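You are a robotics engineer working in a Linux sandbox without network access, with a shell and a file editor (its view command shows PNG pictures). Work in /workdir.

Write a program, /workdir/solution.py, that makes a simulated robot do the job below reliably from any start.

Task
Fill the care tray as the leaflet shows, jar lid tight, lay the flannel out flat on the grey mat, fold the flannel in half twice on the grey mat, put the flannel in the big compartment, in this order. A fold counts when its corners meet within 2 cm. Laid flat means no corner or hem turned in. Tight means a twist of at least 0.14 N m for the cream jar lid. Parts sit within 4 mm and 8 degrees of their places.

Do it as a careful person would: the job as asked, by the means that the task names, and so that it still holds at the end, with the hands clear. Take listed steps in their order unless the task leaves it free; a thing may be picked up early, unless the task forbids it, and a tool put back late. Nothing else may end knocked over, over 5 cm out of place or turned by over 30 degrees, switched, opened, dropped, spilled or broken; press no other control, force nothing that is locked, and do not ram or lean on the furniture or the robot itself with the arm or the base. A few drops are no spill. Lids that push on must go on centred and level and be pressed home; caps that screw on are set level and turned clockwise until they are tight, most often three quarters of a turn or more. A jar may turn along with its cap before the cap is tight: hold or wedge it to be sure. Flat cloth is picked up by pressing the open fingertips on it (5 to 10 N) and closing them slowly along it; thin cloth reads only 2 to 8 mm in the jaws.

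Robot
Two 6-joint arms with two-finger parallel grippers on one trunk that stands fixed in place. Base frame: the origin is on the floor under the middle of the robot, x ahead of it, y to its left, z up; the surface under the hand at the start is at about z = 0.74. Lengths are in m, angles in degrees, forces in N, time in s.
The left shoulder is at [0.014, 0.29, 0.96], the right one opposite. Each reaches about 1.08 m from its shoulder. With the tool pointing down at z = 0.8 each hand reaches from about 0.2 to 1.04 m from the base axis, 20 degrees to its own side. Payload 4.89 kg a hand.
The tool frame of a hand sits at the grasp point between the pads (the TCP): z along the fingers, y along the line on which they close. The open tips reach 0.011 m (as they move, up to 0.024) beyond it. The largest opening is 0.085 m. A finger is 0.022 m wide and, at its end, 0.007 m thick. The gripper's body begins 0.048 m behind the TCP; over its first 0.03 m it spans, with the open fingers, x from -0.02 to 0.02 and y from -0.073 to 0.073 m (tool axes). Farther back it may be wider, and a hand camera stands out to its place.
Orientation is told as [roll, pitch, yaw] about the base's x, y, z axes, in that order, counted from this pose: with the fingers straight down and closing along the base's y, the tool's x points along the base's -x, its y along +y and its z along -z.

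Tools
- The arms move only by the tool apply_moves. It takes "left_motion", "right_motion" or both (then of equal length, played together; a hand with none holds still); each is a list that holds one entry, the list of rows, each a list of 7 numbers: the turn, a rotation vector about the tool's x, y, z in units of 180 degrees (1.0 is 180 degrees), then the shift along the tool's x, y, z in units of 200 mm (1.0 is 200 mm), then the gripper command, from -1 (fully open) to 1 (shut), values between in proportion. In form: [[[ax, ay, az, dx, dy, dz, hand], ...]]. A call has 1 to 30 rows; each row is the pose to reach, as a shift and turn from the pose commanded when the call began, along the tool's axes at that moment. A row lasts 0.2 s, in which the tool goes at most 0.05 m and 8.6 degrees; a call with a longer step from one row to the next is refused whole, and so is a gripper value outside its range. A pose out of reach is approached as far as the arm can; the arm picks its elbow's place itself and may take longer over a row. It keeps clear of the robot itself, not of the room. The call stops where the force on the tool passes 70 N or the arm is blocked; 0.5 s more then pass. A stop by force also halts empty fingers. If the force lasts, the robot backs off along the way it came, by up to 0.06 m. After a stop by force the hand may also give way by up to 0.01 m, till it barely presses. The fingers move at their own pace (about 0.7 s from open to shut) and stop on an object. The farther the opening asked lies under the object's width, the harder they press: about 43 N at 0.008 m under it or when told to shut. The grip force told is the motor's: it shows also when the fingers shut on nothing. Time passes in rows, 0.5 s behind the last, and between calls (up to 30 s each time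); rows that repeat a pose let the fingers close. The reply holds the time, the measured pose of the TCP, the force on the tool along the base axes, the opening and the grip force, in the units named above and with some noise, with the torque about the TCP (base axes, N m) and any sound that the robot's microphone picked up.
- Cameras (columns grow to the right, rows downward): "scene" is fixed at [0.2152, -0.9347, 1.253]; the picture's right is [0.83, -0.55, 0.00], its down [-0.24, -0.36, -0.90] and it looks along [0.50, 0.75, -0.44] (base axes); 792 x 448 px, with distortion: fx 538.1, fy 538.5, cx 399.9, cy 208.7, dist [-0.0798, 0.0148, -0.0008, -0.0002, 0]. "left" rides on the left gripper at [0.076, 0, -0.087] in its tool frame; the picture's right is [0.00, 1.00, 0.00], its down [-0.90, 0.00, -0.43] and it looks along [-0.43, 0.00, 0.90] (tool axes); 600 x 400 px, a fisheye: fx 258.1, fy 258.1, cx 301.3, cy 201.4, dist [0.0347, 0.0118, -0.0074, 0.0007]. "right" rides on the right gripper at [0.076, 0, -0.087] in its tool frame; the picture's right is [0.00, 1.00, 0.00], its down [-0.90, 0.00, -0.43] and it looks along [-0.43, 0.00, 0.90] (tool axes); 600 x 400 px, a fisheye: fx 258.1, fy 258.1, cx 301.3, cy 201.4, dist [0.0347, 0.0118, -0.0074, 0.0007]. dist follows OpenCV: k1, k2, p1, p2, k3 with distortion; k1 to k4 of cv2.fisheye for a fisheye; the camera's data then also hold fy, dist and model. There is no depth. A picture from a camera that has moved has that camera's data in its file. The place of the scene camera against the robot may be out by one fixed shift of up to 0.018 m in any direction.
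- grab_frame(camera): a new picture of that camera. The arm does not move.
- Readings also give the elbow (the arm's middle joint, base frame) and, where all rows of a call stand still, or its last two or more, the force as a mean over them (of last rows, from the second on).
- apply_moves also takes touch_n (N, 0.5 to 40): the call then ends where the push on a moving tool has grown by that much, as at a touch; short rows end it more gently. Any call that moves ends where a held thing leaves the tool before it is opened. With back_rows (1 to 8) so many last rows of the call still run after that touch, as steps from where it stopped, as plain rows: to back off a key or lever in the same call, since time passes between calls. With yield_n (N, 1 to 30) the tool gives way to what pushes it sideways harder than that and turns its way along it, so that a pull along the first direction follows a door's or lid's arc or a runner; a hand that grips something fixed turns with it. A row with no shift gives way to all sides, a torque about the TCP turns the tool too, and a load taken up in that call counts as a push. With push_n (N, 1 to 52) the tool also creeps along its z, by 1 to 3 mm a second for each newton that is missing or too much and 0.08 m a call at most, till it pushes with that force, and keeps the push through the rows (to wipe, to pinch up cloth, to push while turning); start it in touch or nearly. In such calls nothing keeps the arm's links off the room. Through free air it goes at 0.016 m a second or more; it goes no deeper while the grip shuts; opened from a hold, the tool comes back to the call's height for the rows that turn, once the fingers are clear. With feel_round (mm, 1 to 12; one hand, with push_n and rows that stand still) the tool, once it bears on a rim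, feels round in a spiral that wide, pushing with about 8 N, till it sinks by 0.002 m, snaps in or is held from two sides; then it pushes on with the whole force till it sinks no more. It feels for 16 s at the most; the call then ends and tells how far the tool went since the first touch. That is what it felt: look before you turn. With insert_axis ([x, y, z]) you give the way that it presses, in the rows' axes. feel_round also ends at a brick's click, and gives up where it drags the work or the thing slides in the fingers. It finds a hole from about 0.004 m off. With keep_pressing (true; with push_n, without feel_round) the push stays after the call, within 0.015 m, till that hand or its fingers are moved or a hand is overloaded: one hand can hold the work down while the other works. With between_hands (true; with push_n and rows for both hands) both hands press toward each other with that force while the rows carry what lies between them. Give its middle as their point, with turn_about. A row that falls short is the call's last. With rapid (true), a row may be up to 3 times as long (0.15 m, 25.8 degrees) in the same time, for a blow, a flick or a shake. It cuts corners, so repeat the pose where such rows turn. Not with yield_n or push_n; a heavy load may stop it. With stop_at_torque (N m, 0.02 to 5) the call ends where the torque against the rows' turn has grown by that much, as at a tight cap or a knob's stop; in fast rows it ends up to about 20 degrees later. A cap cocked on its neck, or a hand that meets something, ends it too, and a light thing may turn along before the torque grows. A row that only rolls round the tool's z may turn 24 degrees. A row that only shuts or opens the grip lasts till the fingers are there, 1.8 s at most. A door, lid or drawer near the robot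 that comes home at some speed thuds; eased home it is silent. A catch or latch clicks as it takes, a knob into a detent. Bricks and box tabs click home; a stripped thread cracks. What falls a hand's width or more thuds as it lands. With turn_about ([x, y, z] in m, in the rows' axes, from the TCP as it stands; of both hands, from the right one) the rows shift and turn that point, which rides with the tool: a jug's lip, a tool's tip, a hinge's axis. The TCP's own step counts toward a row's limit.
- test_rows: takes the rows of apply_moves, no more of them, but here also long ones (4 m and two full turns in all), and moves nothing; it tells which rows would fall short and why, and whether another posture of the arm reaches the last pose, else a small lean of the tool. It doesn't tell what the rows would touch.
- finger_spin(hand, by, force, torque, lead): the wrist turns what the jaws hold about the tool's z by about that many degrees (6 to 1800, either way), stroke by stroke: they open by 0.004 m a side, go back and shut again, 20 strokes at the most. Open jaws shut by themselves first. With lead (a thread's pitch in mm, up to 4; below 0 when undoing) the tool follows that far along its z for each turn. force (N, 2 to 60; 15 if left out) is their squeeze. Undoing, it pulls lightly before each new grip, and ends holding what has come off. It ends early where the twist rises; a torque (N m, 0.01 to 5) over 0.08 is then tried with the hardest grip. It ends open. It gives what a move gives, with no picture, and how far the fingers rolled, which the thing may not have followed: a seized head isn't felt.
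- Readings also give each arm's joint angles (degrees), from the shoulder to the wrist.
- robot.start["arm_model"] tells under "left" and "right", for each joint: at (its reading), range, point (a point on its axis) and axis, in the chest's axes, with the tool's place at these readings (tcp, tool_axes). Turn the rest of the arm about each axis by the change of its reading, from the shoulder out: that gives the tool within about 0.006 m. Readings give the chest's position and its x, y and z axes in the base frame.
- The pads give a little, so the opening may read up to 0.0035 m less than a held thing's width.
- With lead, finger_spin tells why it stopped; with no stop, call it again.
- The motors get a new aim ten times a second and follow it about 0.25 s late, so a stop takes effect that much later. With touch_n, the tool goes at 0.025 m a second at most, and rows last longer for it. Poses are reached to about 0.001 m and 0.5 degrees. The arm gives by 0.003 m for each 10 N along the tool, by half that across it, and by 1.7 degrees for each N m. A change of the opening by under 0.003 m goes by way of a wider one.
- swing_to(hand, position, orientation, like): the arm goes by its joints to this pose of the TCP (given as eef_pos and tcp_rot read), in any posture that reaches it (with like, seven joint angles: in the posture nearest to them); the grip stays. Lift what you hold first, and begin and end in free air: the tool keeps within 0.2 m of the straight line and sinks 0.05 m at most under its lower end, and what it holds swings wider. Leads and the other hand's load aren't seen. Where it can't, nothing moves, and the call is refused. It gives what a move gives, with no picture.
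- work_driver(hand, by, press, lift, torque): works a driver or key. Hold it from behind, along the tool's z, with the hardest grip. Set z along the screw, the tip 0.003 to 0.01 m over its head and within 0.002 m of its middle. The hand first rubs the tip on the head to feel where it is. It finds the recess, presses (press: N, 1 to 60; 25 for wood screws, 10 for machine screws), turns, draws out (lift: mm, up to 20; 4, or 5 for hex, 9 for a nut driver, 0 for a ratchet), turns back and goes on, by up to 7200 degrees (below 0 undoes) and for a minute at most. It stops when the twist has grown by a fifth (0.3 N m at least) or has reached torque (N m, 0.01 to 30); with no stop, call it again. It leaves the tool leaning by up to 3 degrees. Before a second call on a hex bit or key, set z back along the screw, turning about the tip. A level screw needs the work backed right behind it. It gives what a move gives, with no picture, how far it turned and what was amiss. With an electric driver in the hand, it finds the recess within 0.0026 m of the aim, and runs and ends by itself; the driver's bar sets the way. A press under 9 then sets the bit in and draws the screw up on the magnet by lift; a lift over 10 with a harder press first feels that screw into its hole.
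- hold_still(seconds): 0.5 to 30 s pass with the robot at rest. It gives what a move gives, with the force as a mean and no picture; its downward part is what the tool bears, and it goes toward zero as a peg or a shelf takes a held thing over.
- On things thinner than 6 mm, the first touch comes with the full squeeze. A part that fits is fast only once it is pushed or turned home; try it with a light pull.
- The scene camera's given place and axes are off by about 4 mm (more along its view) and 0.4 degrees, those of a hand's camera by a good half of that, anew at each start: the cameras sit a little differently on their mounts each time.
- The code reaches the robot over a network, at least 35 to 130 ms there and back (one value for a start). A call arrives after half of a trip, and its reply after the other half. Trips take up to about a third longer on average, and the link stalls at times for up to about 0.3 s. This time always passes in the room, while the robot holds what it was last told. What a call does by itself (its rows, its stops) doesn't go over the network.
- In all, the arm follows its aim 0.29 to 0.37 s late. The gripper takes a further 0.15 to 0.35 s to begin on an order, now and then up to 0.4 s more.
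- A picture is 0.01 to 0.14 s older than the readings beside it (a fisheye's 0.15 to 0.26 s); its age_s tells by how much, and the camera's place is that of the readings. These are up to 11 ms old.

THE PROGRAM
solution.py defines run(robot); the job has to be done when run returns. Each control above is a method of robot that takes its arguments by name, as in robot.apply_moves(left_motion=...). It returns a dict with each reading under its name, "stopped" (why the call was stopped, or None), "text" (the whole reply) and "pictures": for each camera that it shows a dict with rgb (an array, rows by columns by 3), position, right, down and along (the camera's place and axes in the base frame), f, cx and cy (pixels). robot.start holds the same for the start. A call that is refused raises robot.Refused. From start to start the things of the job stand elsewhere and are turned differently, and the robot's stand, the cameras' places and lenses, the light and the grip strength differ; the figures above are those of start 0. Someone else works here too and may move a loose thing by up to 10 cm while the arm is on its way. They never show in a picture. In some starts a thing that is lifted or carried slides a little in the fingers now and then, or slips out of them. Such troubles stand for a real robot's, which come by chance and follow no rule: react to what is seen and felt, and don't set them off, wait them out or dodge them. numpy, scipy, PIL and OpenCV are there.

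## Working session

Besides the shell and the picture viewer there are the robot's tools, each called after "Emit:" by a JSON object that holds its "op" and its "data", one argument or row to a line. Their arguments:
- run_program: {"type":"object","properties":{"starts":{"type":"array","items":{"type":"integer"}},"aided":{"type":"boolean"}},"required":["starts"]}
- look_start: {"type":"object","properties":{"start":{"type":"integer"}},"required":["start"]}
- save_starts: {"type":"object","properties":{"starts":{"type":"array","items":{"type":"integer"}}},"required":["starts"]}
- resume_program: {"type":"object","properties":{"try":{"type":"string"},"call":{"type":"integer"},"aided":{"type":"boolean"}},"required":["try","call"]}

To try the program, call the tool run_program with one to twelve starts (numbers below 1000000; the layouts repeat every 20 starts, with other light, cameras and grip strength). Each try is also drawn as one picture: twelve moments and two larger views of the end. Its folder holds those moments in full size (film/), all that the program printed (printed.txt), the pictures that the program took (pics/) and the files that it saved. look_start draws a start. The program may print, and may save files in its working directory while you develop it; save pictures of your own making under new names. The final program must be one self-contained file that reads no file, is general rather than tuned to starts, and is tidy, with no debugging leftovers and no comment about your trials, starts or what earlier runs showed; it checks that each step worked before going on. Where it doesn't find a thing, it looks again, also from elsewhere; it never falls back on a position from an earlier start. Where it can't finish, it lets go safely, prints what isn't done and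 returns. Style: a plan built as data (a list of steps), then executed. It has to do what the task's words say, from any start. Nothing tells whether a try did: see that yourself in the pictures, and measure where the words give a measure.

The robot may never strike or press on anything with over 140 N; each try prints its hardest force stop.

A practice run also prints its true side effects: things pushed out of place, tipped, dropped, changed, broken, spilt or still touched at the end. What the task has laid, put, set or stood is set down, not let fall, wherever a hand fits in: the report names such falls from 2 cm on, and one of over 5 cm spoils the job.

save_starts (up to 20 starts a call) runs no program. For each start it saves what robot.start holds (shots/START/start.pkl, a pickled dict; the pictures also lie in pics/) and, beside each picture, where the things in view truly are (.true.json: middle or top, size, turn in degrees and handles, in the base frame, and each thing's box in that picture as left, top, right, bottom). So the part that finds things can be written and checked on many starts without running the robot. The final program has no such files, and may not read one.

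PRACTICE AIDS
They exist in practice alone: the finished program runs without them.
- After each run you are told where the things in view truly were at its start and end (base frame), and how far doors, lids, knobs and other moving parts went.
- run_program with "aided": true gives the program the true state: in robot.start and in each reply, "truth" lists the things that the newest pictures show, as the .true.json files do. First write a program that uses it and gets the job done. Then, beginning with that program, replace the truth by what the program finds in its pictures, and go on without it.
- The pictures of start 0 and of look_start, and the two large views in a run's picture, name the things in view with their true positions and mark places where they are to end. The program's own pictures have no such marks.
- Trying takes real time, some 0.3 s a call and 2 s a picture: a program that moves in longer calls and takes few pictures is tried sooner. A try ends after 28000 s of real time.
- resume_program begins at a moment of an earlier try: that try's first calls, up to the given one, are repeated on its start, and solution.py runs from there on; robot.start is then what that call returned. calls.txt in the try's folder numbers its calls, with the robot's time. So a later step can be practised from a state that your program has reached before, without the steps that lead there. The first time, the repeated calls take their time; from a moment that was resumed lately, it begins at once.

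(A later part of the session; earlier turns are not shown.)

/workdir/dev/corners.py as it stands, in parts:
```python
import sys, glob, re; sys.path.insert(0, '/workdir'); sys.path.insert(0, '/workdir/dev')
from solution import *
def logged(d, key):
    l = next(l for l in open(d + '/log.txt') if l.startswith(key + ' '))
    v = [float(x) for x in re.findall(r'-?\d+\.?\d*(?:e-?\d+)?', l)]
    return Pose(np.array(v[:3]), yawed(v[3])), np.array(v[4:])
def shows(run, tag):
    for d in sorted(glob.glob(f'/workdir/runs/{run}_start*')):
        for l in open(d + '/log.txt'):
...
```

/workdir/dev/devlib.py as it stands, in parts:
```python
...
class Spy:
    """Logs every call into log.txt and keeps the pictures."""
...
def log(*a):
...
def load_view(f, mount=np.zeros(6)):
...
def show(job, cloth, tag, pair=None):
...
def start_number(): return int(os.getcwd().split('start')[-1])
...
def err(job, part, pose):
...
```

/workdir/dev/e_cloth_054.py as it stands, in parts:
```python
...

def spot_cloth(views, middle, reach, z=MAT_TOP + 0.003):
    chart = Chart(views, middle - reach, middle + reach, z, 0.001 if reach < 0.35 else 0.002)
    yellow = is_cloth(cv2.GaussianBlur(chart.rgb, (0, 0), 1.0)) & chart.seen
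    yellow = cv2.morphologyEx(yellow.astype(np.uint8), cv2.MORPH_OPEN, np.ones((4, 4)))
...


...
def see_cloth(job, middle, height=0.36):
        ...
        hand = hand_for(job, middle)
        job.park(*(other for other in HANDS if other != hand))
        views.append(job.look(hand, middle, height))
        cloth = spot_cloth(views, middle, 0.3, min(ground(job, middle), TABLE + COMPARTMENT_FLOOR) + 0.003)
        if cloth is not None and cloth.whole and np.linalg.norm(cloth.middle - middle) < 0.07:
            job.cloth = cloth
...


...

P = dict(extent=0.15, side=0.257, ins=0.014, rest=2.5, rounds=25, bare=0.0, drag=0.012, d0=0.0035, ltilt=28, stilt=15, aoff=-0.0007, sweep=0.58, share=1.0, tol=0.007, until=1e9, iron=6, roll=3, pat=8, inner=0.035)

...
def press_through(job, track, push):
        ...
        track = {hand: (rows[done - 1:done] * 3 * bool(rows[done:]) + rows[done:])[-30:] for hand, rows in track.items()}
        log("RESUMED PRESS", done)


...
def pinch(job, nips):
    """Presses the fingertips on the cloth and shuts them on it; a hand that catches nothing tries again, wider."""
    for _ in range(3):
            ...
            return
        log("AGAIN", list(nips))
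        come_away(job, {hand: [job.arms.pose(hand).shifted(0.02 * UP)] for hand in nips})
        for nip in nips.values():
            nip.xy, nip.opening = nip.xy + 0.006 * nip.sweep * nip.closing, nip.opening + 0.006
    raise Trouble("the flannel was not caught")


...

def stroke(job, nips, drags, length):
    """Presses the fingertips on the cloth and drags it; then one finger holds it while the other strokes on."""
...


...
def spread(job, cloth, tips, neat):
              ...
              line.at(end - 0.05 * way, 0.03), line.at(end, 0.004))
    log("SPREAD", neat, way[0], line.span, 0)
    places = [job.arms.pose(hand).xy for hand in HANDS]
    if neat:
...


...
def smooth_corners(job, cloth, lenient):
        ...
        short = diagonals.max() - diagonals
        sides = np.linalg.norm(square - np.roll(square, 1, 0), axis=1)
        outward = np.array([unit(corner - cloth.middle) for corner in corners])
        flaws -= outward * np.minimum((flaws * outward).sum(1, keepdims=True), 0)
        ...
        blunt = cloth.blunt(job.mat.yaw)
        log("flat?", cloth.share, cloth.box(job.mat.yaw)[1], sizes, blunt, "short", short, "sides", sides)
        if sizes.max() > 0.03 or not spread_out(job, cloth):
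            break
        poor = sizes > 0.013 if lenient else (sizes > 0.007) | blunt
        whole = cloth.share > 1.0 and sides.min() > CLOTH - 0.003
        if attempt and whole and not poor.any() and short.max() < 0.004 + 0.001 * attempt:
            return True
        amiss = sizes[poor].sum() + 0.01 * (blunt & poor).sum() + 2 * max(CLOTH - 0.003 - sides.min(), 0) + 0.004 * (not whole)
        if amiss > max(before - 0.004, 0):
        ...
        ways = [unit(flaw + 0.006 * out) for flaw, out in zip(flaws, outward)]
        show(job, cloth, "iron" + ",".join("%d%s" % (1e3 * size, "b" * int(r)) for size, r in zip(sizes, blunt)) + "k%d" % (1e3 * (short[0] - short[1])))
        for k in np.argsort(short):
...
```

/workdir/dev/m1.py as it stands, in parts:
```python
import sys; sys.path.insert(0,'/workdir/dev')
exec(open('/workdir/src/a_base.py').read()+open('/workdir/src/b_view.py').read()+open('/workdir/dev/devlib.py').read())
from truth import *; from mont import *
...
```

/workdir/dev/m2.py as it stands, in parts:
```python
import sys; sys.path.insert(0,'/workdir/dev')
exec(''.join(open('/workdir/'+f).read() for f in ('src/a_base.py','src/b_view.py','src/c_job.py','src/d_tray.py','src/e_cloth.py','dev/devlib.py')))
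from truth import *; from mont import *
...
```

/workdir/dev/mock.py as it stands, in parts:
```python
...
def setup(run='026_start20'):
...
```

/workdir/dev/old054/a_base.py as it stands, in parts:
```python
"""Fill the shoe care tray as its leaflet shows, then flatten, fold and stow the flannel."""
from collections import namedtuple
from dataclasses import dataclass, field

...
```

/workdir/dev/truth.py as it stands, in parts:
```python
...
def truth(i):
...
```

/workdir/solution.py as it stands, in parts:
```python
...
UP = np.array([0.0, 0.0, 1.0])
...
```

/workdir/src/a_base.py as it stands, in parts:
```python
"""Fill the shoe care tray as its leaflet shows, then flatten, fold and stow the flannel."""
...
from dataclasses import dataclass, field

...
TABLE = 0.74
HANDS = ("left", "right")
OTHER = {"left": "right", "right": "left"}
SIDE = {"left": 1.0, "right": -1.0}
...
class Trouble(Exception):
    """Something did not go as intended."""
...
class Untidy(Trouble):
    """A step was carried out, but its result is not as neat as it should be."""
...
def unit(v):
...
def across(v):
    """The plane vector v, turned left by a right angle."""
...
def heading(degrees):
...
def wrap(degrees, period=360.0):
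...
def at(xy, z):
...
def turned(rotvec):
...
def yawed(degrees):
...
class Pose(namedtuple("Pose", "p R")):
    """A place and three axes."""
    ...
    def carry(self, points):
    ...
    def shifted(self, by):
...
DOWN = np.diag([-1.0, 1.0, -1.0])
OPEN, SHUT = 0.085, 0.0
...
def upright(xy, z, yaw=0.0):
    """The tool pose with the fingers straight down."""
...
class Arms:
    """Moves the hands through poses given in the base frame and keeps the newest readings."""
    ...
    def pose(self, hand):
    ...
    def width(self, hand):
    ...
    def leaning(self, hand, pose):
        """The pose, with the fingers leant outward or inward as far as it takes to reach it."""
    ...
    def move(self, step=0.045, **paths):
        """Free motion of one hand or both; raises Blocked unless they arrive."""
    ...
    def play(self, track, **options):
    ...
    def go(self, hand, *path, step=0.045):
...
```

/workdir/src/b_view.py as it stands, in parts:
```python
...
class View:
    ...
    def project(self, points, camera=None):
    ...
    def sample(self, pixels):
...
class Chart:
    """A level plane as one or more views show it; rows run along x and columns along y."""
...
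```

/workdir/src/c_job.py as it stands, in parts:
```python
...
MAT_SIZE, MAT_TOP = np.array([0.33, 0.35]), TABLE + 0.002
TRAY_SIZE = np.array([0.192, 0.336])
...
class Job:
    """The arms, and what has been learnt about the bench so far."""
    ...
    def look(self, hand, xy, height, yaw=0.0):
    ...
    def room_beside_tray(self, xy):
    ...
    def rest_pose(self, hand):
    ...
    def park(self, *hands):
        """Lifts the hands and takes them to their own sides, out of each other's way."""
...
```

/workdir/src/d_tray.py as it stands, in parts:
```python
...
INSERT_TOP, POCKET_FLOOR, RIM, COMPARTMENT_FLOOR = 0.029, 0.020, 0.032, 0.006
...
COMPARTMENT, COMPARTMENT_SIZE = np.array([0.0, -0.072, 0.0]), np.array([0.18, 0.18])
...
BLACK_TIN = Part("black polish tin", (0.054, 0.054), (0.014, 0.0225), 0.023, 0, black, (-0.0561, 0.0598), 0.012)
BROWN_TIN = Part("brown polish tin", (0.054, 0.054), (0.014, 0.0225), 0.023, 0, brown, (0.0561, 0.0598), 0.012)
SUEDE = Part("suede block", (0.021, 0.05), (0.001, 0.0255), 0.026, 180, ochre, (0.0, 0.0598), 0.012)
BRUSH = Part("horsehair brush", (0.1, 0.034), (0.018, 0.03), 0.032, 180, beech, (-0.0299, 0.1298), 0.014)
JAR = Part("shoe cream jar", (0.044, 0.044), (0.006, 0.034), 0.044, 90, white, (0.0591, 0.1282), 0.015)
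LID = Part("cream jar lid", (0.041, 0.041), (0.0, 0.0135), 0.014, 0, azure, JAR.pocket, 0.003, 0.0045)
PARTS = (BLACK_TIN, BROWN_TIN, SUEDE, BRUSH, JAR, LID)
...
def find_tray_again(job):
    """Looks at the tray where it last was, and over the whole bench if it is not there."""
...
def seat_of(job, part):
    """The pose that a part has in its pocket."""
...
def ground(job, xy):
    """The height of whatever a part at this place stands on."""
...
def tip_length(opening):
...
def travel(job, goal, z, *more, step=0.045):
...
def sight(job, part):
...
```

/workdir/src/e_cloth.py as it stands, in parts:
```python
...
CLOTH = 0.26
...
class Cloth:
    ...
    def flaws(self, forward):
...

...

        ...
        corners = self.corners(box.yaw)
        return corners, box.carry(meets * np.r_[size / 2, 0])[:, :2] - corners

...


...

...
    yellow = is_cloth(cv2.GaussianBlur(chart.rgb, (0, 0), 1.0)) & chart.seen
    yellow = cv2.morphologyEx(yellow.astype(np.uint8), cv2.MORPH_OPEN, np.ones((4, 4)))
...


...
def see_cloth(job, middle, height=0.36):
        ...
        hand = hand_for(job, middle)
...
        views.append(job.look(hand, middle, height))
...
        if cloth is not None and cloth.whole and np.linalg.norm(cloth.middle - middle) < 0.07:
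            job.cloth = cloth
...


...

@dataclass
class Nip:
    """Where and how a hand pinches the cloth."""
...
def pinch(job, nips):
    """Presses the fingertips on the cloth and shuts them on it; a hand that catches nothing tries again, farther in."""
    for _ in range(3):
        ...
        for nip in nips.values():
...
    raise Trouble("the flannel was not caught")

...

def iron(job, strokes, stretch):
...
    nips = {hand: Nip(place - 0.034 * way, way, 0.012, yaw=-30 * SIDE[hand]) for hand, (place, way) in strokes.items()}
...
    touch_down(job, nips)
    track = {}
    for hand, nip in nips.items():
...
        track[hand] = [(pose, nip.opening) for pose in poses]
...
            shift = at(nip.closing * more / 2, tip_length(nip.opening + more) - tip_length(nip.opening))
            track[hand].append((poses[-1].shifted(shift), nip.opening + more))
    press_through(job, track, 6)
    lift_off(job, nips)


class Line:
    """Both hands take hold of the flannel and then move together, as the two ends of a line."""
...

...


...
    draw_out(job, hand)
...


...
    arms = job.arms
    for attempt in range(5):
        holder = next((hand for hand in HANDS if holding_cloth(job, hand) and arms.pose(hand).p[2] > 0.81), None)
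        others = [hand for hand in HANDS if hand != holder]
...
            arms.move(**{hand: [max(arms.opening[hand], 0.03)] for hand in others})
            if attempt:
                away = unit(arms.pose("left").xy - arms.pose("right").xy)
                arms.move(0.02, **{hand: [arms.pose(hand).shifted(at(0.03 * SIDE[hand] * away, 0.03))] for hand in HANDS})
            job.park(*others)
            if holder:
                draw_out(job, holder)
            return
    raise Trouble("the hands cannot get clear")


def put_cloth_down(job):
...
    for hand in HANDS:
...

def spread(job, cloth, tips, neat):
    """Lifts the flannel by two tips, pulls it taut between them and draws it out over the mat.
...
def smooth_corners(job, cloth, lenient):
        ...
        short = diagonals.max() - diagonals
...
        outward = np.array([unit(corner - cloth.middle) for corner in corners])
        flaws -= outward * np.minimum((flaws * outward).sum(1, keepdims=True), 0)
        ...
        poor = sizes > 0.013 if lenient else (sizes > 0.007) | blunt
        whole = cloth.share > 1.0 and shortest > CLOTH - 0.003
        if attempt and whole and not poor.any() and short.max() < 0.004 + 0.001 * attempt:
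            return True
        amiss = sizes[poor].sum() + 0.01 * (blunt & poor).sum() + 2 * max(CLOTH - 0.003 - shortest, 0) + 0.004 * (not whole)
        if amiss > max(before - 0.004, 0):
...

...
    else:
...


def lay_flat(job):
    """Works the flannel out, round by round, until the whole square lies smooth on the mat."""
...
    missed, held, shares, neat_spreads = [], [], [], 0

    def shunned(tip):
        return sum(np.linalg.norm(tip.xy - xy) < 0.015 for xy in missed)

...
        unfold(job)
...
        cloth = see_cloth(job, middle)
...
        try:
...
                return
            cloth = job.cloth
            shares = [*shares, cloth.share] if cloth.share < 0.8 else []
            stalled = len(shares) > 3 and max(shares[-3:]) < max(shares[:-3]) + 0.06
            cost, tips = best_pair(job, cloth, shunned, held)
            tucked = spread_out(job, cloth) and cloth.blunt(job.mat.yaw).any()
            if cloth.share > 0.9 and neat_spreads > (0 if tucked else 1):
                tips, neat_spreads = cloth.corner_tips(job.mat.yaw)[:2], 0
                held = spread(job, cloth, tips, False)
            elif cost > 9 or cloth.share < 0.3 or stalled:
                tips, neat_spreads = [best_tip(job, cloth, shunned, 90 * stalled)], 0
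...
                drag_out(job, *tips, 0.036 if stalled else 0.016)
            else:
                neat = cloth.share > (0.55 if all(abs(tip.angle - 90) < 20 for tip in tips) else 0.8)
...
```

```bash
cd /workdir && cp src/e_cloth.py dev/e_cloth_054.py && python3 - <<'EOF'
s = open('src/e_cloth.py').read()
def rep(a, b, n=1):
    global s
    assert s.count(a) == n, (s.count(a), a)
    s = s.replace(a, b)

rep('''        return corners, box.carry(meets * np.r_[size / 2, 0])[:, :2] - corners
''', '''        return corners, box.carry(meets * np.r_[size / 2, 0])[:, :2] - corners

    def side_lengths(self, forward):
        square = np.add(*self.flaws(forward))
        return np.linalg.norm(square - np.roll(square, 1, 0), axis=1)
''')
rep('''def spot_cloth(views, middle, reach, z=MAT_TOP + 0.003):
    chart = Chart(views, middle - reach, middle + reach, z, 0.001 if reach < 0.35 else 0.002)
''', '''def spot_cloth(views, middle, z):
    chart = Chart(views, middle - 0.3, middle + 0.3, z, 0.001)
''')
rep('''        job.park(*(other for other in HANDS if other != hand))
        views.append(job.look(hand, middle, height))
        cloth = spot_cloth(views, middle, 0.3, min(ground(job, middle), TABLE + COMPARTMENT_FLOOR) + 0.003)
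''', '''        job.park(OTHER[hand])
        views.append(job.look(hand, middle, height))
        floor = min(ground(job, middle), TABLE + COMPARTMENT_FLOOR)
        cloth = spot_cloth(views, middle, floor + 0.003 * max(job.folds, 1))
''')
i = s.index('P = dict('); j = s.index('@dataclass\nclass Nip')
s = s[:i] + s[j:]
rep('''        log("RESUMED PRESS", done)
''', '')
rep('''a hand that catches nothing tries again, wider."""''', '''a hand that catches nothing tries again, farther in."""''')
rep('''        log("AGAIN", list(nips))
''', '')
rep('''            nip.xy, nip.opening = nip.xy + 0.006 * nip.sweep * nip.closing, nip.opening + 0.006
''', '''            nip.xy = nip.xy + 0.004 * (nip.sweep * nip.closing + unit(job.cloth.middle - nip.xy))
            nip.opening += 0.004
''')
i = s.index('def stroke(job'); j = s.index('class Line:')
s = s[:i] + '''def iron(job, strokes, stretch):
    """Presses on two places and draws them apart; then at each one finger holds the cloth and the other strokes on."""
    nips = {hand: Nip(place - 0.034 * way, way, 0.012, yaw=-30 * SIDE[hand]) for hand, (place, way) in strokes.items()}
    apart = at(unit(nips["left"].xy - nips["right"].xy), 0) * stretch / 2
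    touch_down(job, nips)
    track = {}
    for hand, nip in nips.items():
        poses = [job.arms.pose(hand).shifted(share * SIDE[hand] * apart) for share in (0, 0, 0, 0, 0.25, 0.5, 0.75, 1, 1)]
        track[hand] = [(pose, nip.opening) for pose in poses]
        for more in np.r_[np.linspace(0, 1, 15), 1] * 0.056:
            shift = at(nip.closing * more / 2, tip_length(nip.opening + more) - tip_length(nip.opening))
            track[hand].append((poses[-1].shifted(shift), nip.opening + more))
    press_through(job, track, 6)
    lift_off(job, nips)


''' + s[j:]
i = s.index('def put_cloth_down(job):')
s = s[:i] + '''def clings(job, hand):
    """Whether cloth hangs from one of the open fingers of a parked hand."""
    job.arms.go(hand, OPEN)
    view = job.view(hand)
    below = [[view.tool.carry((0, side * OPEN / 2, depth)) for depth in np.linspace(0.016, 0.036, 6)] for side in (-1, 1)]
    return is_cloth(view.sample(view.project(below))).mean(1).max() > 0.6


def pull_off(job, hand):
    """Gets clinging cloth off a finger: the other hand holds it down on the mat while this one goes away."""
    draw_out(job, hand)
    pinch(job, {OTHER[hand]: Nip(job.mat.xy + (-0.06, 0.06 - 0.03 * SIDE[hand]), heading(0), 0.034)})
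    come_away(job, {hand: [job.rest_pose(hand)]})
    let_go(job, [OTHER[hand]])


def free_hands(job):
    """Lays down whatever still hangs from a hand, and takes the hands away."""
    arms = job.arms
    for attempt in range(5):
        holder = next((hand for hand in HANDS if holding_cloth(job, hand) and arms.pose(hand).p[2] > 0.81), None)
        others = [hand for hand in HANDS if hand != holder]
        with suppress(Blocked):
            arms.move(**{hand: [max(arms.opening[hand], 0.03)] for hand in others})
            if attempt:
                away = unit(arms.pose("left").xy - arms.pose("right").xy)
                arms.move(0.02, **{hand: [arms.pose(hand).shifted(at(0.03 * SIDE[hand] * away, 0.03))] for hand in HANDS})
            job.park(*others)
            if holder:
                draw_out(job, holder)
            return
    raise Trouble("the hands cannot get clear")


def put_cloth_down(job):
    """After a mishap: sees that nothing of the flannel is left in or on the fingers."""
    free_hands(job)
    for hand in HANDS:
        job.park(*HANDS)
        if clings(job, hand):
            pull_off(job, hand)


# ---------------------------------------------------------------- laying the flannel flat

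def drag_out(job, tip, bite):
    """Hangs the flannel from one tip and draws it out; a deep bite takes only the uppermost layer."""
    hand = hand_for(job, tip.xy)
    job.park(OTHER[hand])
    pinch(job, {hand: Nip(tip.xy + bite * tip.inward, across(tip.inward), 0.034)})
    draw_out(job, hand)


''' + s[s.index('def spread(job'):]
rep('''    log("SPREAD", neat, way[0], line.span, 0)
''', '')
rep('''        sides = np.linalg.norm(square - np.roll(square, 1, 0), axis=1)
        outward =''', '''        shortest = cloth.side_lengths(job.mat.yaw).min()
        outward =''')
rep('''        log("flat?", cloth.share, cloth.box(job.mat.yaw)[1], sizes, blunt, "short", short, "sides", sides)
''', '')
rep('sides.min() > CLOTH - 0.003', 'shortest > CLOTH - 0.003')
rep('CLOTH - 0.003 - sides.min()', 'CLOTH - 0.003 - shortest')
i = s.index('        show(job, cloth, "iron"'); j = s.index('\n', i)
s = s[:i] + s[j + 1:]
i = s.index('def lay_flat(job):')
s = s[:i] + '''def unfold(job):
    """Opens folds that did not come out well, by the corners of the uppermost layer."""
    folds, job.folds = job.folds, 0
    cloth = see_cloth(job, job.cloth.middle, 0.3)
    tips = cloth.corner_tips(job.lengthwise)
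    if folds == 1:
        spread(job, cloth, tips[1:3], True)
    else:
        drag_out(job, tips[2], 0.04)


def lay_flat(job):
    """Works the flannel out, round by round, until the whole square lies smooth on the mat."""
    middle = job.mat.xy + ((0, 0.26) if job.cloth is None else (-0.03, 0.03))
    missed, held, shares, neat_spreads = [], [], [], 0

    def shunned(tip):
        return sum(np.linalg.norm(tip.xy - xy) < 0.015 for xy in missed)

    if job.folds:
        unfold(job)
    for attempt in range(16):
        cloth = see_cloth(job, middle)
        middle, tips = job.mat.xy + (-0.03, 0.03), []
        try:
            if (neat_spreads or not attempt) and spread_out(job, cloth) and smooth_corners(job, cloth, attempt > 10):
                return
            cloth = job.cloth
            shares = [*shares, cloth.share] if cloth.share < 0.8 else []
            stalled = len(shares) > 3 and max(shares[-3:]) < max(shares[:-3]) + 0.06
            cost, tips = best_pair(job, cloth, shunned, held)
            tucked = spread_out(job, cloth) and cloth.blunt(job.mat.yaw).any()
            if cloth.share > 0.9 and neat_spreads > (0 if tucked else 1):
                tips, neat_spreads = cloth.corner_tips(job.mat.yaw)[:2], 0
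                held = spread(job, cloth, tips, False)
            elif cost > 9 or cloth.share < 0.3 or stalled:
                tips, neat_spreads = [best_tip(job, cloth, shunned, 90 * stalled)], 0
                shares, held = [] if stalled else shares, []
                drag_out(job, *tips, 0.036 if stalled else 0.016)
            else:
                neat = cloth.share > (0.55 if all(abs(tip.angle - 90) < 20 for tip in tips) else 0.8)
                neat_spreads = neat_spreads + 1 if neat else 0
                held = spread(job, cloth, tips, neat)
            missed = []
        except Trouble:
            missed += [tip.xy for tip in tips or []]
            free_hands(job)
    raise Trouble("the flannel does not lie flat")


# ---------------------------------------------------------------- folding the flannel

SPINE = 20                  # the bearing at which the first fold is laid: both arms can work on it there


def hang_in_half(job, line, turn, way, end, end_height, roll=0.0):
    """Lifts the cloth by a line, so that it hangs in half, and lays it down so; the leading half ends underneath.

    It comes down on a shallow slope, which drags the hems back instead of tucking them under.
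    """
    folds, job.folds = job.folds, 0
    high, start = CLOTH / 2 + 0.017, end - 0.21 * way
    line.move(0.02, *(line.at(line.middle + share * (start - line.middle), high, line.turn + share * (turn - line.turn))
                      for share in np.linspace(0, 1, 8)))
    line.move(0.015, line.at(start + 0.005 * way, 0.126, turn, roll=roll), line.at(start + 0.09 * way, 0.08, turn, roll=roll),
              line.at(end - 0.04 * way, 0.027, turn, 20 * way), line.at(end, end_height, turn, 20 * way))
    let_go(job, HANDS, 0.015 * way)
    job.folds, job.lengthwise = folds + 1, SPINE
    return see_cloth(job, end - 0.06 * way, 0.28)


def fold_once(job):
    """Folds the square by the middles of its side hems."""
    cloth = see_cloth(job, job.cloth.middle, 0.33)
    if not spread_out(job, cloth):
        raise Trouble("the flannel no longer lies flat on the mat")
    box, _ = cloth.box(job.mat.yaw)
    forward, left = box.R[:2, 0], box.R[:2, 1]
    corners, flaws = cloth.flaws(box.yaw)
    near_right, near_left, far_left, far_right = corners + flaws / 2
    nips = {}
    for hand, far, near in (("left", far_left, near_left), ("right", far_right, near_right)):
        inward = -SIDE[hand] * left
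        nips[hand] = Nip(cloth.edge_at((far + near) / 2, inward) + 0.014 * inward, forward, 0.034)
    way = heading(SPINE - 90)
    cloth = hang_in_half(job, Line(job, nips), SPINE - 90, way, job.mat.xy + (-0.01, 0) + 0.062 * way, 0.007)
    excess = cloth.extent(SPINE) - (CLOTH, CLOTH / 2)
    if not 0.47 < cloth.share < 0.6:
        raise Trouble("the flannel did not fold in half")
    if not (cloth.share > 0.5 and (excess <= (0.016, 0.011)).all()):
        raise Untidy("the corners of the first fold may not meet")


def check_square(job, cloth):
    """A corner that misses the others makes the folded square longer over all, or one of its sides."""
    if not 0.23 < cloth.share < 0.31:
        raise Trouble("the flannel is not folded in four")
    if not (cloth.extent(job.lengthwise).max() <= CLOTH / 2 + 0.016 and np.ptp(cloth.side_lengths(job.lengthwise)) <= 0.013):
        raise Untidy("the corners of the second fold may not meet")


def fold_again(job):
    """Folds the strip by its middle. At the open side the left hand slides the upper layer back to get at the lower one."""
    cloth = job.cloth
    box, _ = cloth.box(SPINE)
    along, left = box.R[:2, 0], box.R[:2, 1]
    middle = box.xy - 0.0025 * along
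    hem = cloth.edge_at(middle, -left)
    nips = {"left": Nip(hem - 0.0155 * left, along, 0.034, tipping=28 * left, slide=0.012),
            "right": Nip(cloth.edge_at(middle, left) + 0.012 * left, along, 0.034, tipping=-15 * left)}
    line = Line(job, nips)
    line.move(0.02, line.at(line.middle, 0.045, line.turn))
    view = job.view("left")
    below = [[at(hem + a * along - b * left, MAT_TOP + 0.002) for a in np.linspace(-0.008, 0.008, 9)]
             for b in np.linspace(0.008, 0.03, 9)]
    if is_cloth(view.sample(view.project(below))).mean() > 0.15:
        line.move(0.01, line.at(line.middle, 0.008, line.turn))
        unpinch(job, nips)
        raise Trouble("the lower layer was not caught")
    check_square(job, hang_in_half(job, line, box.yaw, -along, job.mat.xy - 0.1 * along, 0.014, 3))


def take_by_spine(job):
    """Pinches the last fold of the square so that the jaws hold the inner layers too; gives the way to the loose hems."""
    for reach, aside in ((0.035, 0.0), (0.041, 0.012), (0.03, -0.012), (0.046, 0.0), (0.035, 0.006)):
        cloth = see_cloth(job, job.cloth.middle, 0.28)
        box, _ = cloth.box(SPINE)
        inward = box.R[:2, 0]
        spine = cloth.edge_at(box.xy + aside * across(inward), inward)
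        nips = {"right": Nip(spine + (reach - 0.005) / 2 * inward, inward, reach + 0.005, 0.58, -8 * inward, SPINE - 90)}
        job.park("left")
        pinch(job, nips)
        if 0.0028 < job.arms.width("right") < 0.0055:
            return inward
        unpinch(job, nips)
    raise Trouble("the layers of the folded flannel were not all caught")


def stow(job):
    """Carries the folded flannel by its spine and draws it over the tray's wall into the big compartment."""
    arms = job.arms
    job.park("left")
    find_tray_again(job)
    inward = take_by_spine(job)
    yaw = wrap(job.tray.yaw, 90)
    way, middle = heading(yaw - 90), job.tray.carry(COMPARTMENT)[:2]
    wall, rim = middle - way * TRAY_SIZE[0] / 2, job.tray.p[2] + RIM

    def past_wall(distance, height, lean=0):
        return fingertips_at(arms, "right", at(wall + distance * way, rim + height), leant(lean * way) @ yawed(yaw) @ DOWN)

    job.folds = 0
    here = arms.pose("right")
    arms.go("right", upright(here.xy + 0.02 * inward, 0.84, here.yaw), upright(here.xy + 0.05 * inward, 0.92, here.yaw),
            past_wall(-0.05, 0.125), step=0.025)
    arms.go("right", past_wall(-0.04, 0.095), past_wall(0.0, 0.095), past_wall(0.04, 0.08, 7.5), past_wall(0.072, 0.044, 15),
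            past_wall(0.108, 0.01, 15), past_wall(0.14, COMPARTMENT_FLOOR - RIM + 0.011, 15), step=0.012)
    if not holding_cloth(job, "right"):
        raise Trouble("the flannel slipped out of the fingers")
    let_go(job, ["right"])
    job.folds, job.lengthwise = 2, yaw + 90
    cloth = see_cloth(job, middle, 0.28)
    if (np.abs((cloth.outline - middle) @ job.tray.R[:2, :2]) > COMPARTMENT_SIZE / 2 + 0.003).any():
        raise Trouble("the flannel is not inside the big compartment")
    check_square(job, cloth)


'''
open('src/e_cloth.py', 'w').write(s)
a = open('src/a_base.py').read()
a = a.replace('from collections import namedtuple\n', 'from collections import Counter, namedtuple\nfrom contextlib import suppress\n')
open('src/a_base.py', 'w').write(a)
EOF
grep -n "log(\|show(\|P\[" src/*.py; grep -h "t=" runs/029_start{40,44,45,49,53,56,57,59}/log.txt | grep -o "t=[0-9]*" | awk -F= 'p>$2{print p} {p=$2} END{print p}'; grep -n "flannel" runs/054_start104/* -l --include=*.txt; ls runs/054_start104 | grep -v "^p\|^c[0-9]"
```

```text
src/b_view.py:86:    return (r + g + b) / (TABLE_COLOUR.sum() + 18), np.log(r / g), np.log(b / g)
src/d_tray_fallen.py:9:    scaled = (np.log(light) + 2.2) / 0.2, (red + 0.6) / 0.04, (blue + 1.4) / 0.05
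src/d_tray_fallen.py:44:        odds[here] = np.log(own / frequency(bins[here]))[bins[here]]
src/e_cloth.py:28:        light = cv2.GaussianBlur(np.log(self.chart.rgb[..., :2].sum(-1) + 10), (0, 0), 0.002 / cell)
276
306
308
304
303
306
298
279
calls.txt
film
film.png
log.txt
solution.pygrep: runs/054_start104/film: Is a directory
grep: runs/054_start104/pics: Is a directory
```

```bash
cd /workdir && python3 - <<'EOF'
s = open('src/e_cloth.py').read()
i = s.index('def clings(job'); j = s.index('def pull_off')
s = s[:i] + '''def clings(job, hand):
    """Whether cloth hangs from one of the open fingers: it then shows below it whichever way the hand is turned."""
    rest = job.rest_pose(hand)
    for yaw in (0, 70 * SIDE[hand]):
        job.arms.go(hand, OPEN, upright(rest.xy, rest.p[2], yaw))
        view = job.view(hand)
        below = [[(0, side * OPEN / 2, depth) for depth in np.linspace(0.016, 0.036, 6)] for side in (-1, 1)]
        if is_cloth(view.sample(view.project(view.tool.carry(below)))).mean(1).max() < 0.6:
            return False
    return True


''' + s[j:]
s = s.replace('''            missed += [tip.xy for tip in tips or []]
            free_hands(job)''', '''            missed += [tip.xy for tip in tips or []]
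            put_cloth_down(job)''')
open('src/e_cloth.py', 'w').write(s)
open('src/f_plan.py', 'w').write('''# ---------------------------------------------------------------- the plan

PATIENCE = 1500             # so many seconds after the start, a step that has undone others is not taken up again
SETBACKS = (Trouble, ValueError, IndexError)        # the last two come of pictures that show too little


@dataclass(frozen=True)
class Step:
    aim: str
    act: object
    things: tuple = ()      # what it is about; given to act and mend
    mend: tuple = ()        # done before it is tried again; the first of these frees the hands
    back: int = 0           # how many steps before it are undone when it fails
    tries: int = 3


def part_step(aim, act, part):
    return Step(aim, act, (part,), (free_fingers, stand_up), tries=8)


def cloth_step(aim, act, back):
    return Step(aim, act, mend=(put_cloth_down,), back=back, tries=12)


PLAN = [
    Step("find the grey mat", find_mat),
    Step("find the care tray", find_tray),
    Step("find the parts", note_places),
    *(part_step(f"put the {part.name} in its pocket", seat_part, part) for part in PARTS if part is not LID),
    part_step("screw the jar's lid tight", screw_lid, LID),
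    Step("slide the care tray off the grey mat", clear_mat, mend=(release,)),
    cloth_step("lay the flannel out flat on the grey mat", lay_flat, back=0),
    cloth_step("fold the flannel in half", fold_once, back=1),
    cloth_step("fold the flannel in half again", fold_again, back=2),
    cloth_step("put the flannel in the big compartment", stow, back=3),
]


def carry_out(job, plan):
    """Works through the plan; gives the steps that are left, and the doubts about those that are done."""
    failures, doubts = Counter(), {}
    index, upset = 0, False
    while index < len(plan):
        step = plan[index]
        try:
            for action in (*step.mend, step.act) if upset else (step.act,):
                action(job, *step.things)
        except SETBACKS as setback:
            print(f"Setback at '{step.aim}': {setback}")
            failures[step] += 1
            if failures[step] < step.tries and job.arms.readings["clock"] < PATIENCE:
                index, upset = index - step.back, True
                continue
            if not isinstance(setback, Untidy):
                break
            doubts[step] = setback
        index, upset = index + 1, False
    return plan[index:], doubts


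def run(robot):
    job = Job(Arms(robot))
    left, doubts = carry_out(job, PLAN)
    with suppress(*SETBACKS):
        if left and left[0].mend:
            left[0].mend[0](job, *left[0].things)
    with suppress(*SETBACKS):
        job.park(*HANDS)
    for step, doubt in doubts.items():
        print(f"Not done neatly: {step.aim} ({doubt})")
    for step in left:
        print(f"Not done: {step.aim}")
    if not left and not doubts:
        print("The tray is filled and the folded flannel lies in the big compartment.")
''')
EOF
python3 - <<'EOF'
import re,glob
for s in (104,106,109,113,101):
    t=0;out=[]
    for l in open(f'/workdir/runs/054_start{s}/log.txt'):
        m=re.match(r'#\d+ \w+ t=(\d+)',l)
        if m: t=int(m[1])
        w=l.split()
        if w and w[0] in('SHOW',): out.append(f'{t}:{w[2][:6]}/{w[3]}'+(f'#{w[1]}' if s==101 else ''))
        if w and w[0] in('TROUBLE','MISSED'): out.append(f'{t}:X')
    print(s,' '.join(out))
EOF
```

```text
104 45:5.3/s0.32 87:0.6/s0.91 120:iron4,/s1.04 157:iron4,/s1.05 178:FLAT/s1.06 222:fold1/s0.53 244:under0/s0 264:fold2/s0.29 292:X 303:5.3/s0.28 338:4.1/s0.37 379:2.5/s0.77 412:iron7,/s0.98 451:FLAT/s1.02 496:fold1/s0.53 520:under0/s0 539:fold2/s0.28 574:stowed/s0.27 588:stowed/s0.27 606:stowed/s0.26
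106 46:inf/s0.34 75:7.3/s0.46 113:1.0/s0.85 147:iron5,/s1.02 187:FLAT/s1.05 225:fold1/s0.54 246:under0/s0 267:fold2/s0.27 298:fold2/s0.26 302:X 317:inf/s0.26 351:3.8/s0.26 380:6.8/s0.38 421:7.7/s0.43 454:X
109 62:inf/s0.27 92:5.5/s0.32 128:2.3/s0.65 161:3.1/s0.91 194:flip/s0.92 233:1.9/s0.83 275:iron10/s0.98 311:iron8b/s1.04 335:flip/s1.04 368:1.6/s0.93 400:iron1,/s1.03 437:FLAT/s1.04 482:fold1/s0.53 505:under0/s0 525:fold2/s0.28 558:stowed/s0.28 575:stowed/s0.28 590:stowed/s0.29
113 64:inf/s0.25 96:6.0/s0.37 133:0.6/s0.88 165:4.2/s0.94 186:X 197:11.9/s0.58 228:2.9/s0.54 270:4.4/s0.70 308:4.0/s0.72 342:iron19/s1.00 378:iron1,/s1.02 399:iron4,/s1.04 420:FLAT/s1.04 460:fold1/s0.53 478:under0/s0 497:fold2/s0.27 528:fold2/s0.27 532:X
101 45:inf/s0.26#27 75:5.1/s0.41#37 154:X 186:X 219:X 251:X 287:X 321:X 356:X 392:X 426:X
```

```bash
cd /workdir && python3 - <<'EOF'
s = open('dev/devlib.py').read()
if 'def wrapped' not in s:
    s += '''

import traceback, dataclasses
def wrapped(name, before=None, after=None):
    f = globals()[name]
    def g(job, *a, **k):
        if before: safe(before, job, *a)
        r = f(job, *a, **k)
        if after: safe(after, job, r, *a)
        return r
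    globals()[name] = g
def safe(f, *a):
    try: f(*a)
    except Exception: log('DEVERR', traceback.format_exc()[-300:].replace('\\n', ' | '))
def now(job): return 't%d' % job.arms.readings['clock']
def truth_of(job, part):
    t = job.arms.robot.truth.get(part.name)
    return t and {k: t[k] for k in ('centre', 'yaw', 'tilt')}
def solid_pic(job, r, part, views, xy):
    pose, strength = r; ims = []
    for v in views:
        im = np.ascontiguousarray(np.clip(v.rgb, 0, 255).astype(np.uint8)[..., ::-1]); px = v.project(pose.carry(part.solid))
        cv2.polylines(im, [cv2.convexHull(np.int32(px))], True, (0, 0, 255), 1); c = np.int32(v.project(pose.p))
        im = cv2.copyMakeBorder(im, 100, 100, 100, 100, cv2.BORDER_CONSTANT)[np.clip(c[1], 0, 399) + 30:, np.clip(c[0], 0, 599) + 30:][:140, :140]; ims.append(im)
    cv2.imwrite('f%02d.png' % FITS[0], np.hstack(ims)); FITS[0] += 1
    t = truth_of(job, part)
    log('SOLID', job.arms.robot.n, part.name, 'str %.2f' % strength, 'tilt %.0f yaw %.0f' % (np.degrees(np.arccos(pose.R[2, 2])), pose.yaw), 'err', t and np.round((pose.p - t['centre']) * 1e3).tolist(), t)
FITS = [0]; TOUCH = [0]
def instrument():
    wrapped('spread', lambda job, cloth, tips, neat: show(job, cloth, 'N' if neat else 'R', tips))
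    wrapped('drag_out', lambda job, tip, bite: show(job, job.cloth, 'D%d' % (bite * 1e3), [tip]))
    wrapped('iron', lambda job, *a: show(job, job.cloth, 'iron'))
    wrapped('touch_down', lambda *a: TOUCH.__setitem__(0, TOUCH[0] + 1))
    wrapped('pinch', lambda *a: TOUCH.__setitem__(0, 0), lambda job, r, nips: log('PINCH', TOUCH[0], *['%s%.1f' % (h[0], job.arms.width(h) * 1e3) for h in nips]))
    wrapped('put_cloth_down', lambda job: log('PUTDOWN', now(job), repr(sys.exc_info()[1])[:110]))
    wrapped('pull_off', lambda job, hand: log('CLINGS', hand))
    wrapped('hang_in_half', None, lambda job, r, *a: show(job, r, 'fold%d' % job.folds))
    wrapped('check_square', lambda job, cloth: (job.room_beside_tray(cloth.middle) == 0 and show(job, cloth, 'stowed'), log('SQUARE', cloth.extent(job.lengthwise), cloth.side_lengths(job.lengthwise))))
    wrapped('sight', None, lambda job, r, part: log('SIGHT', part.name, err(job, part, r[0])))
    wrapped('feel_top', None, lambda job, r, part, h: log('TOP', part.name, '%.1f' % (r * 1e3)))
    wrapped('fit_solid', None, solid_pic)
    wrapped('fetch', lambda job, part, pose, turns: log('FETCH', part.name, turns))
    wrapped('search', lambda job, part: log('SEARCH', part.name))
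def logged_step(step):
    def act_of(f):
        def act(job, *things):
            log('STEP', f.__name__, *[p.name for p in things], now(job))
            try: f(job, *things)
            except Exception as e:
                log('TROUBLE', now(job), type(e).__name__, e, '' if isinstance(e, Trouble) else traceback.format_exc()[-600:].replace('\\n', ' | ')); raise
            if f.__name__ == 'find_mat': log('mat', job.mat.p, job.mat.yaw, job.mount_error['left'])
            if f.__name__ in ('find_tray', 'clear_mat'): log('tray', job.tray.p, job.tray.yaw, job.mount_error['right'])
            if f.__name__ == 'lay_flat': safe(show, job, job.cloth, 'FLAT')
        return act
    return dataclasses.replace(step, act=act_of(step.act), mend=tuple(map(act_of, step.mend)))
final_run = run
'''
    open('dev/devlib.py', 'w').write(s)
open('dev/t12.py', 'w').write('''PATIENCE = 900
def run(robot):
    global PLAN
    instrument(); PLAN = [logged_step(s) for s in PLAN]
    final_run(Spy(robot))
''')
open('dev/t11.py', 'w').write('''PATIENCE = 230
def drop(local, lean=0):
    def mishap(job, part):
        held = take(job, part, *sight(job, part))
        pose = job.tray @ Pose(at(local, JAR.height + 0.012 + 0.025 * (part is LID)), np.eye(3))
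        tool = choose_release(job, part, held, pose)
        travel(job, job.arms.leaning('right', Pose(tool.p + 0.015 * UP * bool(lean), tool.R @ turned((0, np.radians(lean), 0)))), tool.p[2], step=0.03)
        job.arms.play({'right': [(job.arms.pose('right'), OPEN)] * 6})
    return mishap
def tip(turns):
    def mishap(job, part):
        pose, _ = sight(job, part)
        fetch(job, part, pose.shifted(UP * part.height / 2), turns)
    return mishap
CASES = [(BLACK_TIN, drop((0.035, 0.05))), (BROWN_TIN, drop((0.04, -0.03))), (BLACK_TIN, tip(1)), (BROWN_TIN, tip(2)),
         (SUEDE, tip(1)), (SUEDE, drop((-0.045, 0.06), 25)), (BRUSH, drop((0.0, 0.085))), (BRUSH, drop((0.0, 0.012), 20)),
         (JAR, tip(1)), (JAR, drop((0.03, 0.075))), (LID, tip(2)), (LID, drop((0.04, 0.11)))]
def run(robot):
    instrument(); job = Job(Arms(Spy(robot))); part, mishap = CASES[start_number() % 12]
    steps = {s.things[0]: logged_step(s) for s in PLAN if s.things}
    log('CASE', part.name)
    carry_out(job, [logged_step(s) for s in PLAN[:3]] + [steps[JAR]] * (part is LID))
    first = [1]
    def act(job, part):
        if first and first.pop():
            mishap(job, part); raise Trouble('made on purpose')
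        steps[part].act(job, part)
    global PATIENCE
    PATIENCE = job.arms.readings['clock'] + 150
    left, _ = carry_out(job, [dataclasses.replace(steps[part], act=act)])
    job.look('right', job.tray.xy, 0.3)
    log('END', 'FAILED' if left else 'ok', now(job), err(job, part, seat_of(job, part)))
''')
open('dev/rigid.py', 'w').write('''import sys, glob
for d in sorted(glob.glob(f'/workdir/runs/{sys.argv[1]}_start*')):
    if sys.argv[2:] and d.split('start')[-1] not in sys.argv[2:]: continue
    print('==', d.split('start')[-1])
    for l in open(d + '/log.txt'):
        if l.startswith('STEP lay_flat'): break
        if l.startswith(('CASE', 'TROUBLE', 'SOLID', 'FETCH', 'SEARCH', 'END', 'DEVERR')): print('  ', l.strip().replace("'centre': ", '').replace("'", '')[:420 if 'Error' in l else 170])
''')
EOF
dev/mk t11 && cat > /tmp/m2.py <<'EOF'
exec(open('/workdir/dev/mock.py').read())
from corners import logged
import time
# cling check on saved pictures
for f in sorted(glob.glob('/workdir/runs/054_start101/p0[3-9]*.pkl'))[:9]:
    v = load_view(f)
    below = [[(0, side * OPEN / 2, depth) for depth in np.linspace(0.016, 0.036, 6)] for side in (-1, 1)]
    print(f[-8:], v.hand, round(v.opening, 3), is_cloth(v.sample(v.project(v.tool.carry(below)))).mean(1))
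m, job = setup()
L = [l.split() for l in open('/workdir/runs/032_start82/log.txt') if l.startswith('SHOW')]
cl = [spot_cloth([load_view('/workdir/runs/032_start82/p%03d.pkl' % int(w[1]))], np.array([0.72, 0.05 + 0.2 * (k == 0)]), 0.745) for k, w in enumerate(L[:7])]
job.mat = Pose(np.array([0.728, 0.045, MAT_TOP]), np.eye(3))
def fake(*a): return job.cloth
solution.see_cloth = fake; solution.find_tray_again = lambda *a: None
m.pic = pickle.load(open("/workdir/runs/032_start82/p%03d.pkl" % int(L[3][1]), "rb"))["pic"]
instrument()
job.cloth = cl[0]
drag_out(job, best_tip(job, cl[0], lambda t: 0, 0), 0.016)
c, tips = best_pair(job, cl[1], lambda t: 0, None); spread(job, cl[1], tips, False)
job.cloth = cl[3]; print(smooth_corners(job, cl[3], False))
put_cloth_down(job); pull_off(job, 'left'); pull_off(job, 'right')
for f, k, folds in ((fold_once, 3, 0), (fold_again, 4, 1), (unfold, 4, 1), (unfold, 5, 2), (stow, 5, 2), (lay_flat, 3, 0), (lay_flat, 1, 0)):
    job.cloth = cl[k]; job.folds = folds; job.lengthwise = 20
    try: f(job); print(f.__name__, 'ok')
    except Trouble as e: print(f.__name__, e)
job.cloth = cl[5]
try: check_square(job, cl[5]); print('neat')
except Trouble as e: print(e)
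# rigid recovery motions
v = load_view(sorted(glob.glob('/workdir/runs/029_start47/p*.pkl'))[8])
for part in PARTS:
    for turns in (0, 1, 2):
        job.places = {part: Pose(np.array([0.6, -0.4, TABLE]), np.eye(3))}
        solution.holding_part = lambda job: True
        try: fetch(job, part, Pose(np.array([0.6, -0.4, TABLE + 0.02]), turned((np.pi / 2 * turns, 0, 0))), turns)
        except Trouble as e: print(part.name, turns, e)
print(open('/tmp/mock_start20/log.txt').read().count('DEVERR'))
EOF
rm -f /tmp/mock_start20/log.txt; python3 /tmp/m2.py; grep DEVERR /tmp/mock_start20/log.txt | sort | uniq -c | head -5
```

```text
p037.pkl left 0.085 [0. 0.]
p055.pkl left 0.085 [0. 0.]
p057.pkl left 0.085 [0. 0.]
p059.pkl left 0.085 [0. 0.]
p061.pkl left 0.085 [0. 0.]
p063.pkl left 0.085 [0. 0.]
p066.pkl right 0.085 [0. 1.]
p068.pkl right 0.085 [0. 1.]
p070.pkl right 0.085 [0. 1.]
False
fold_once the flannel no longer lies flat on the mat
fold_again the lower layer was not caught
unfold ok
unfold ok
stow the layers of the folded flannel were not all caught
lay_flat the flannel does not lie flat
lay_flat the flannel does not lie flat
neat
0
```

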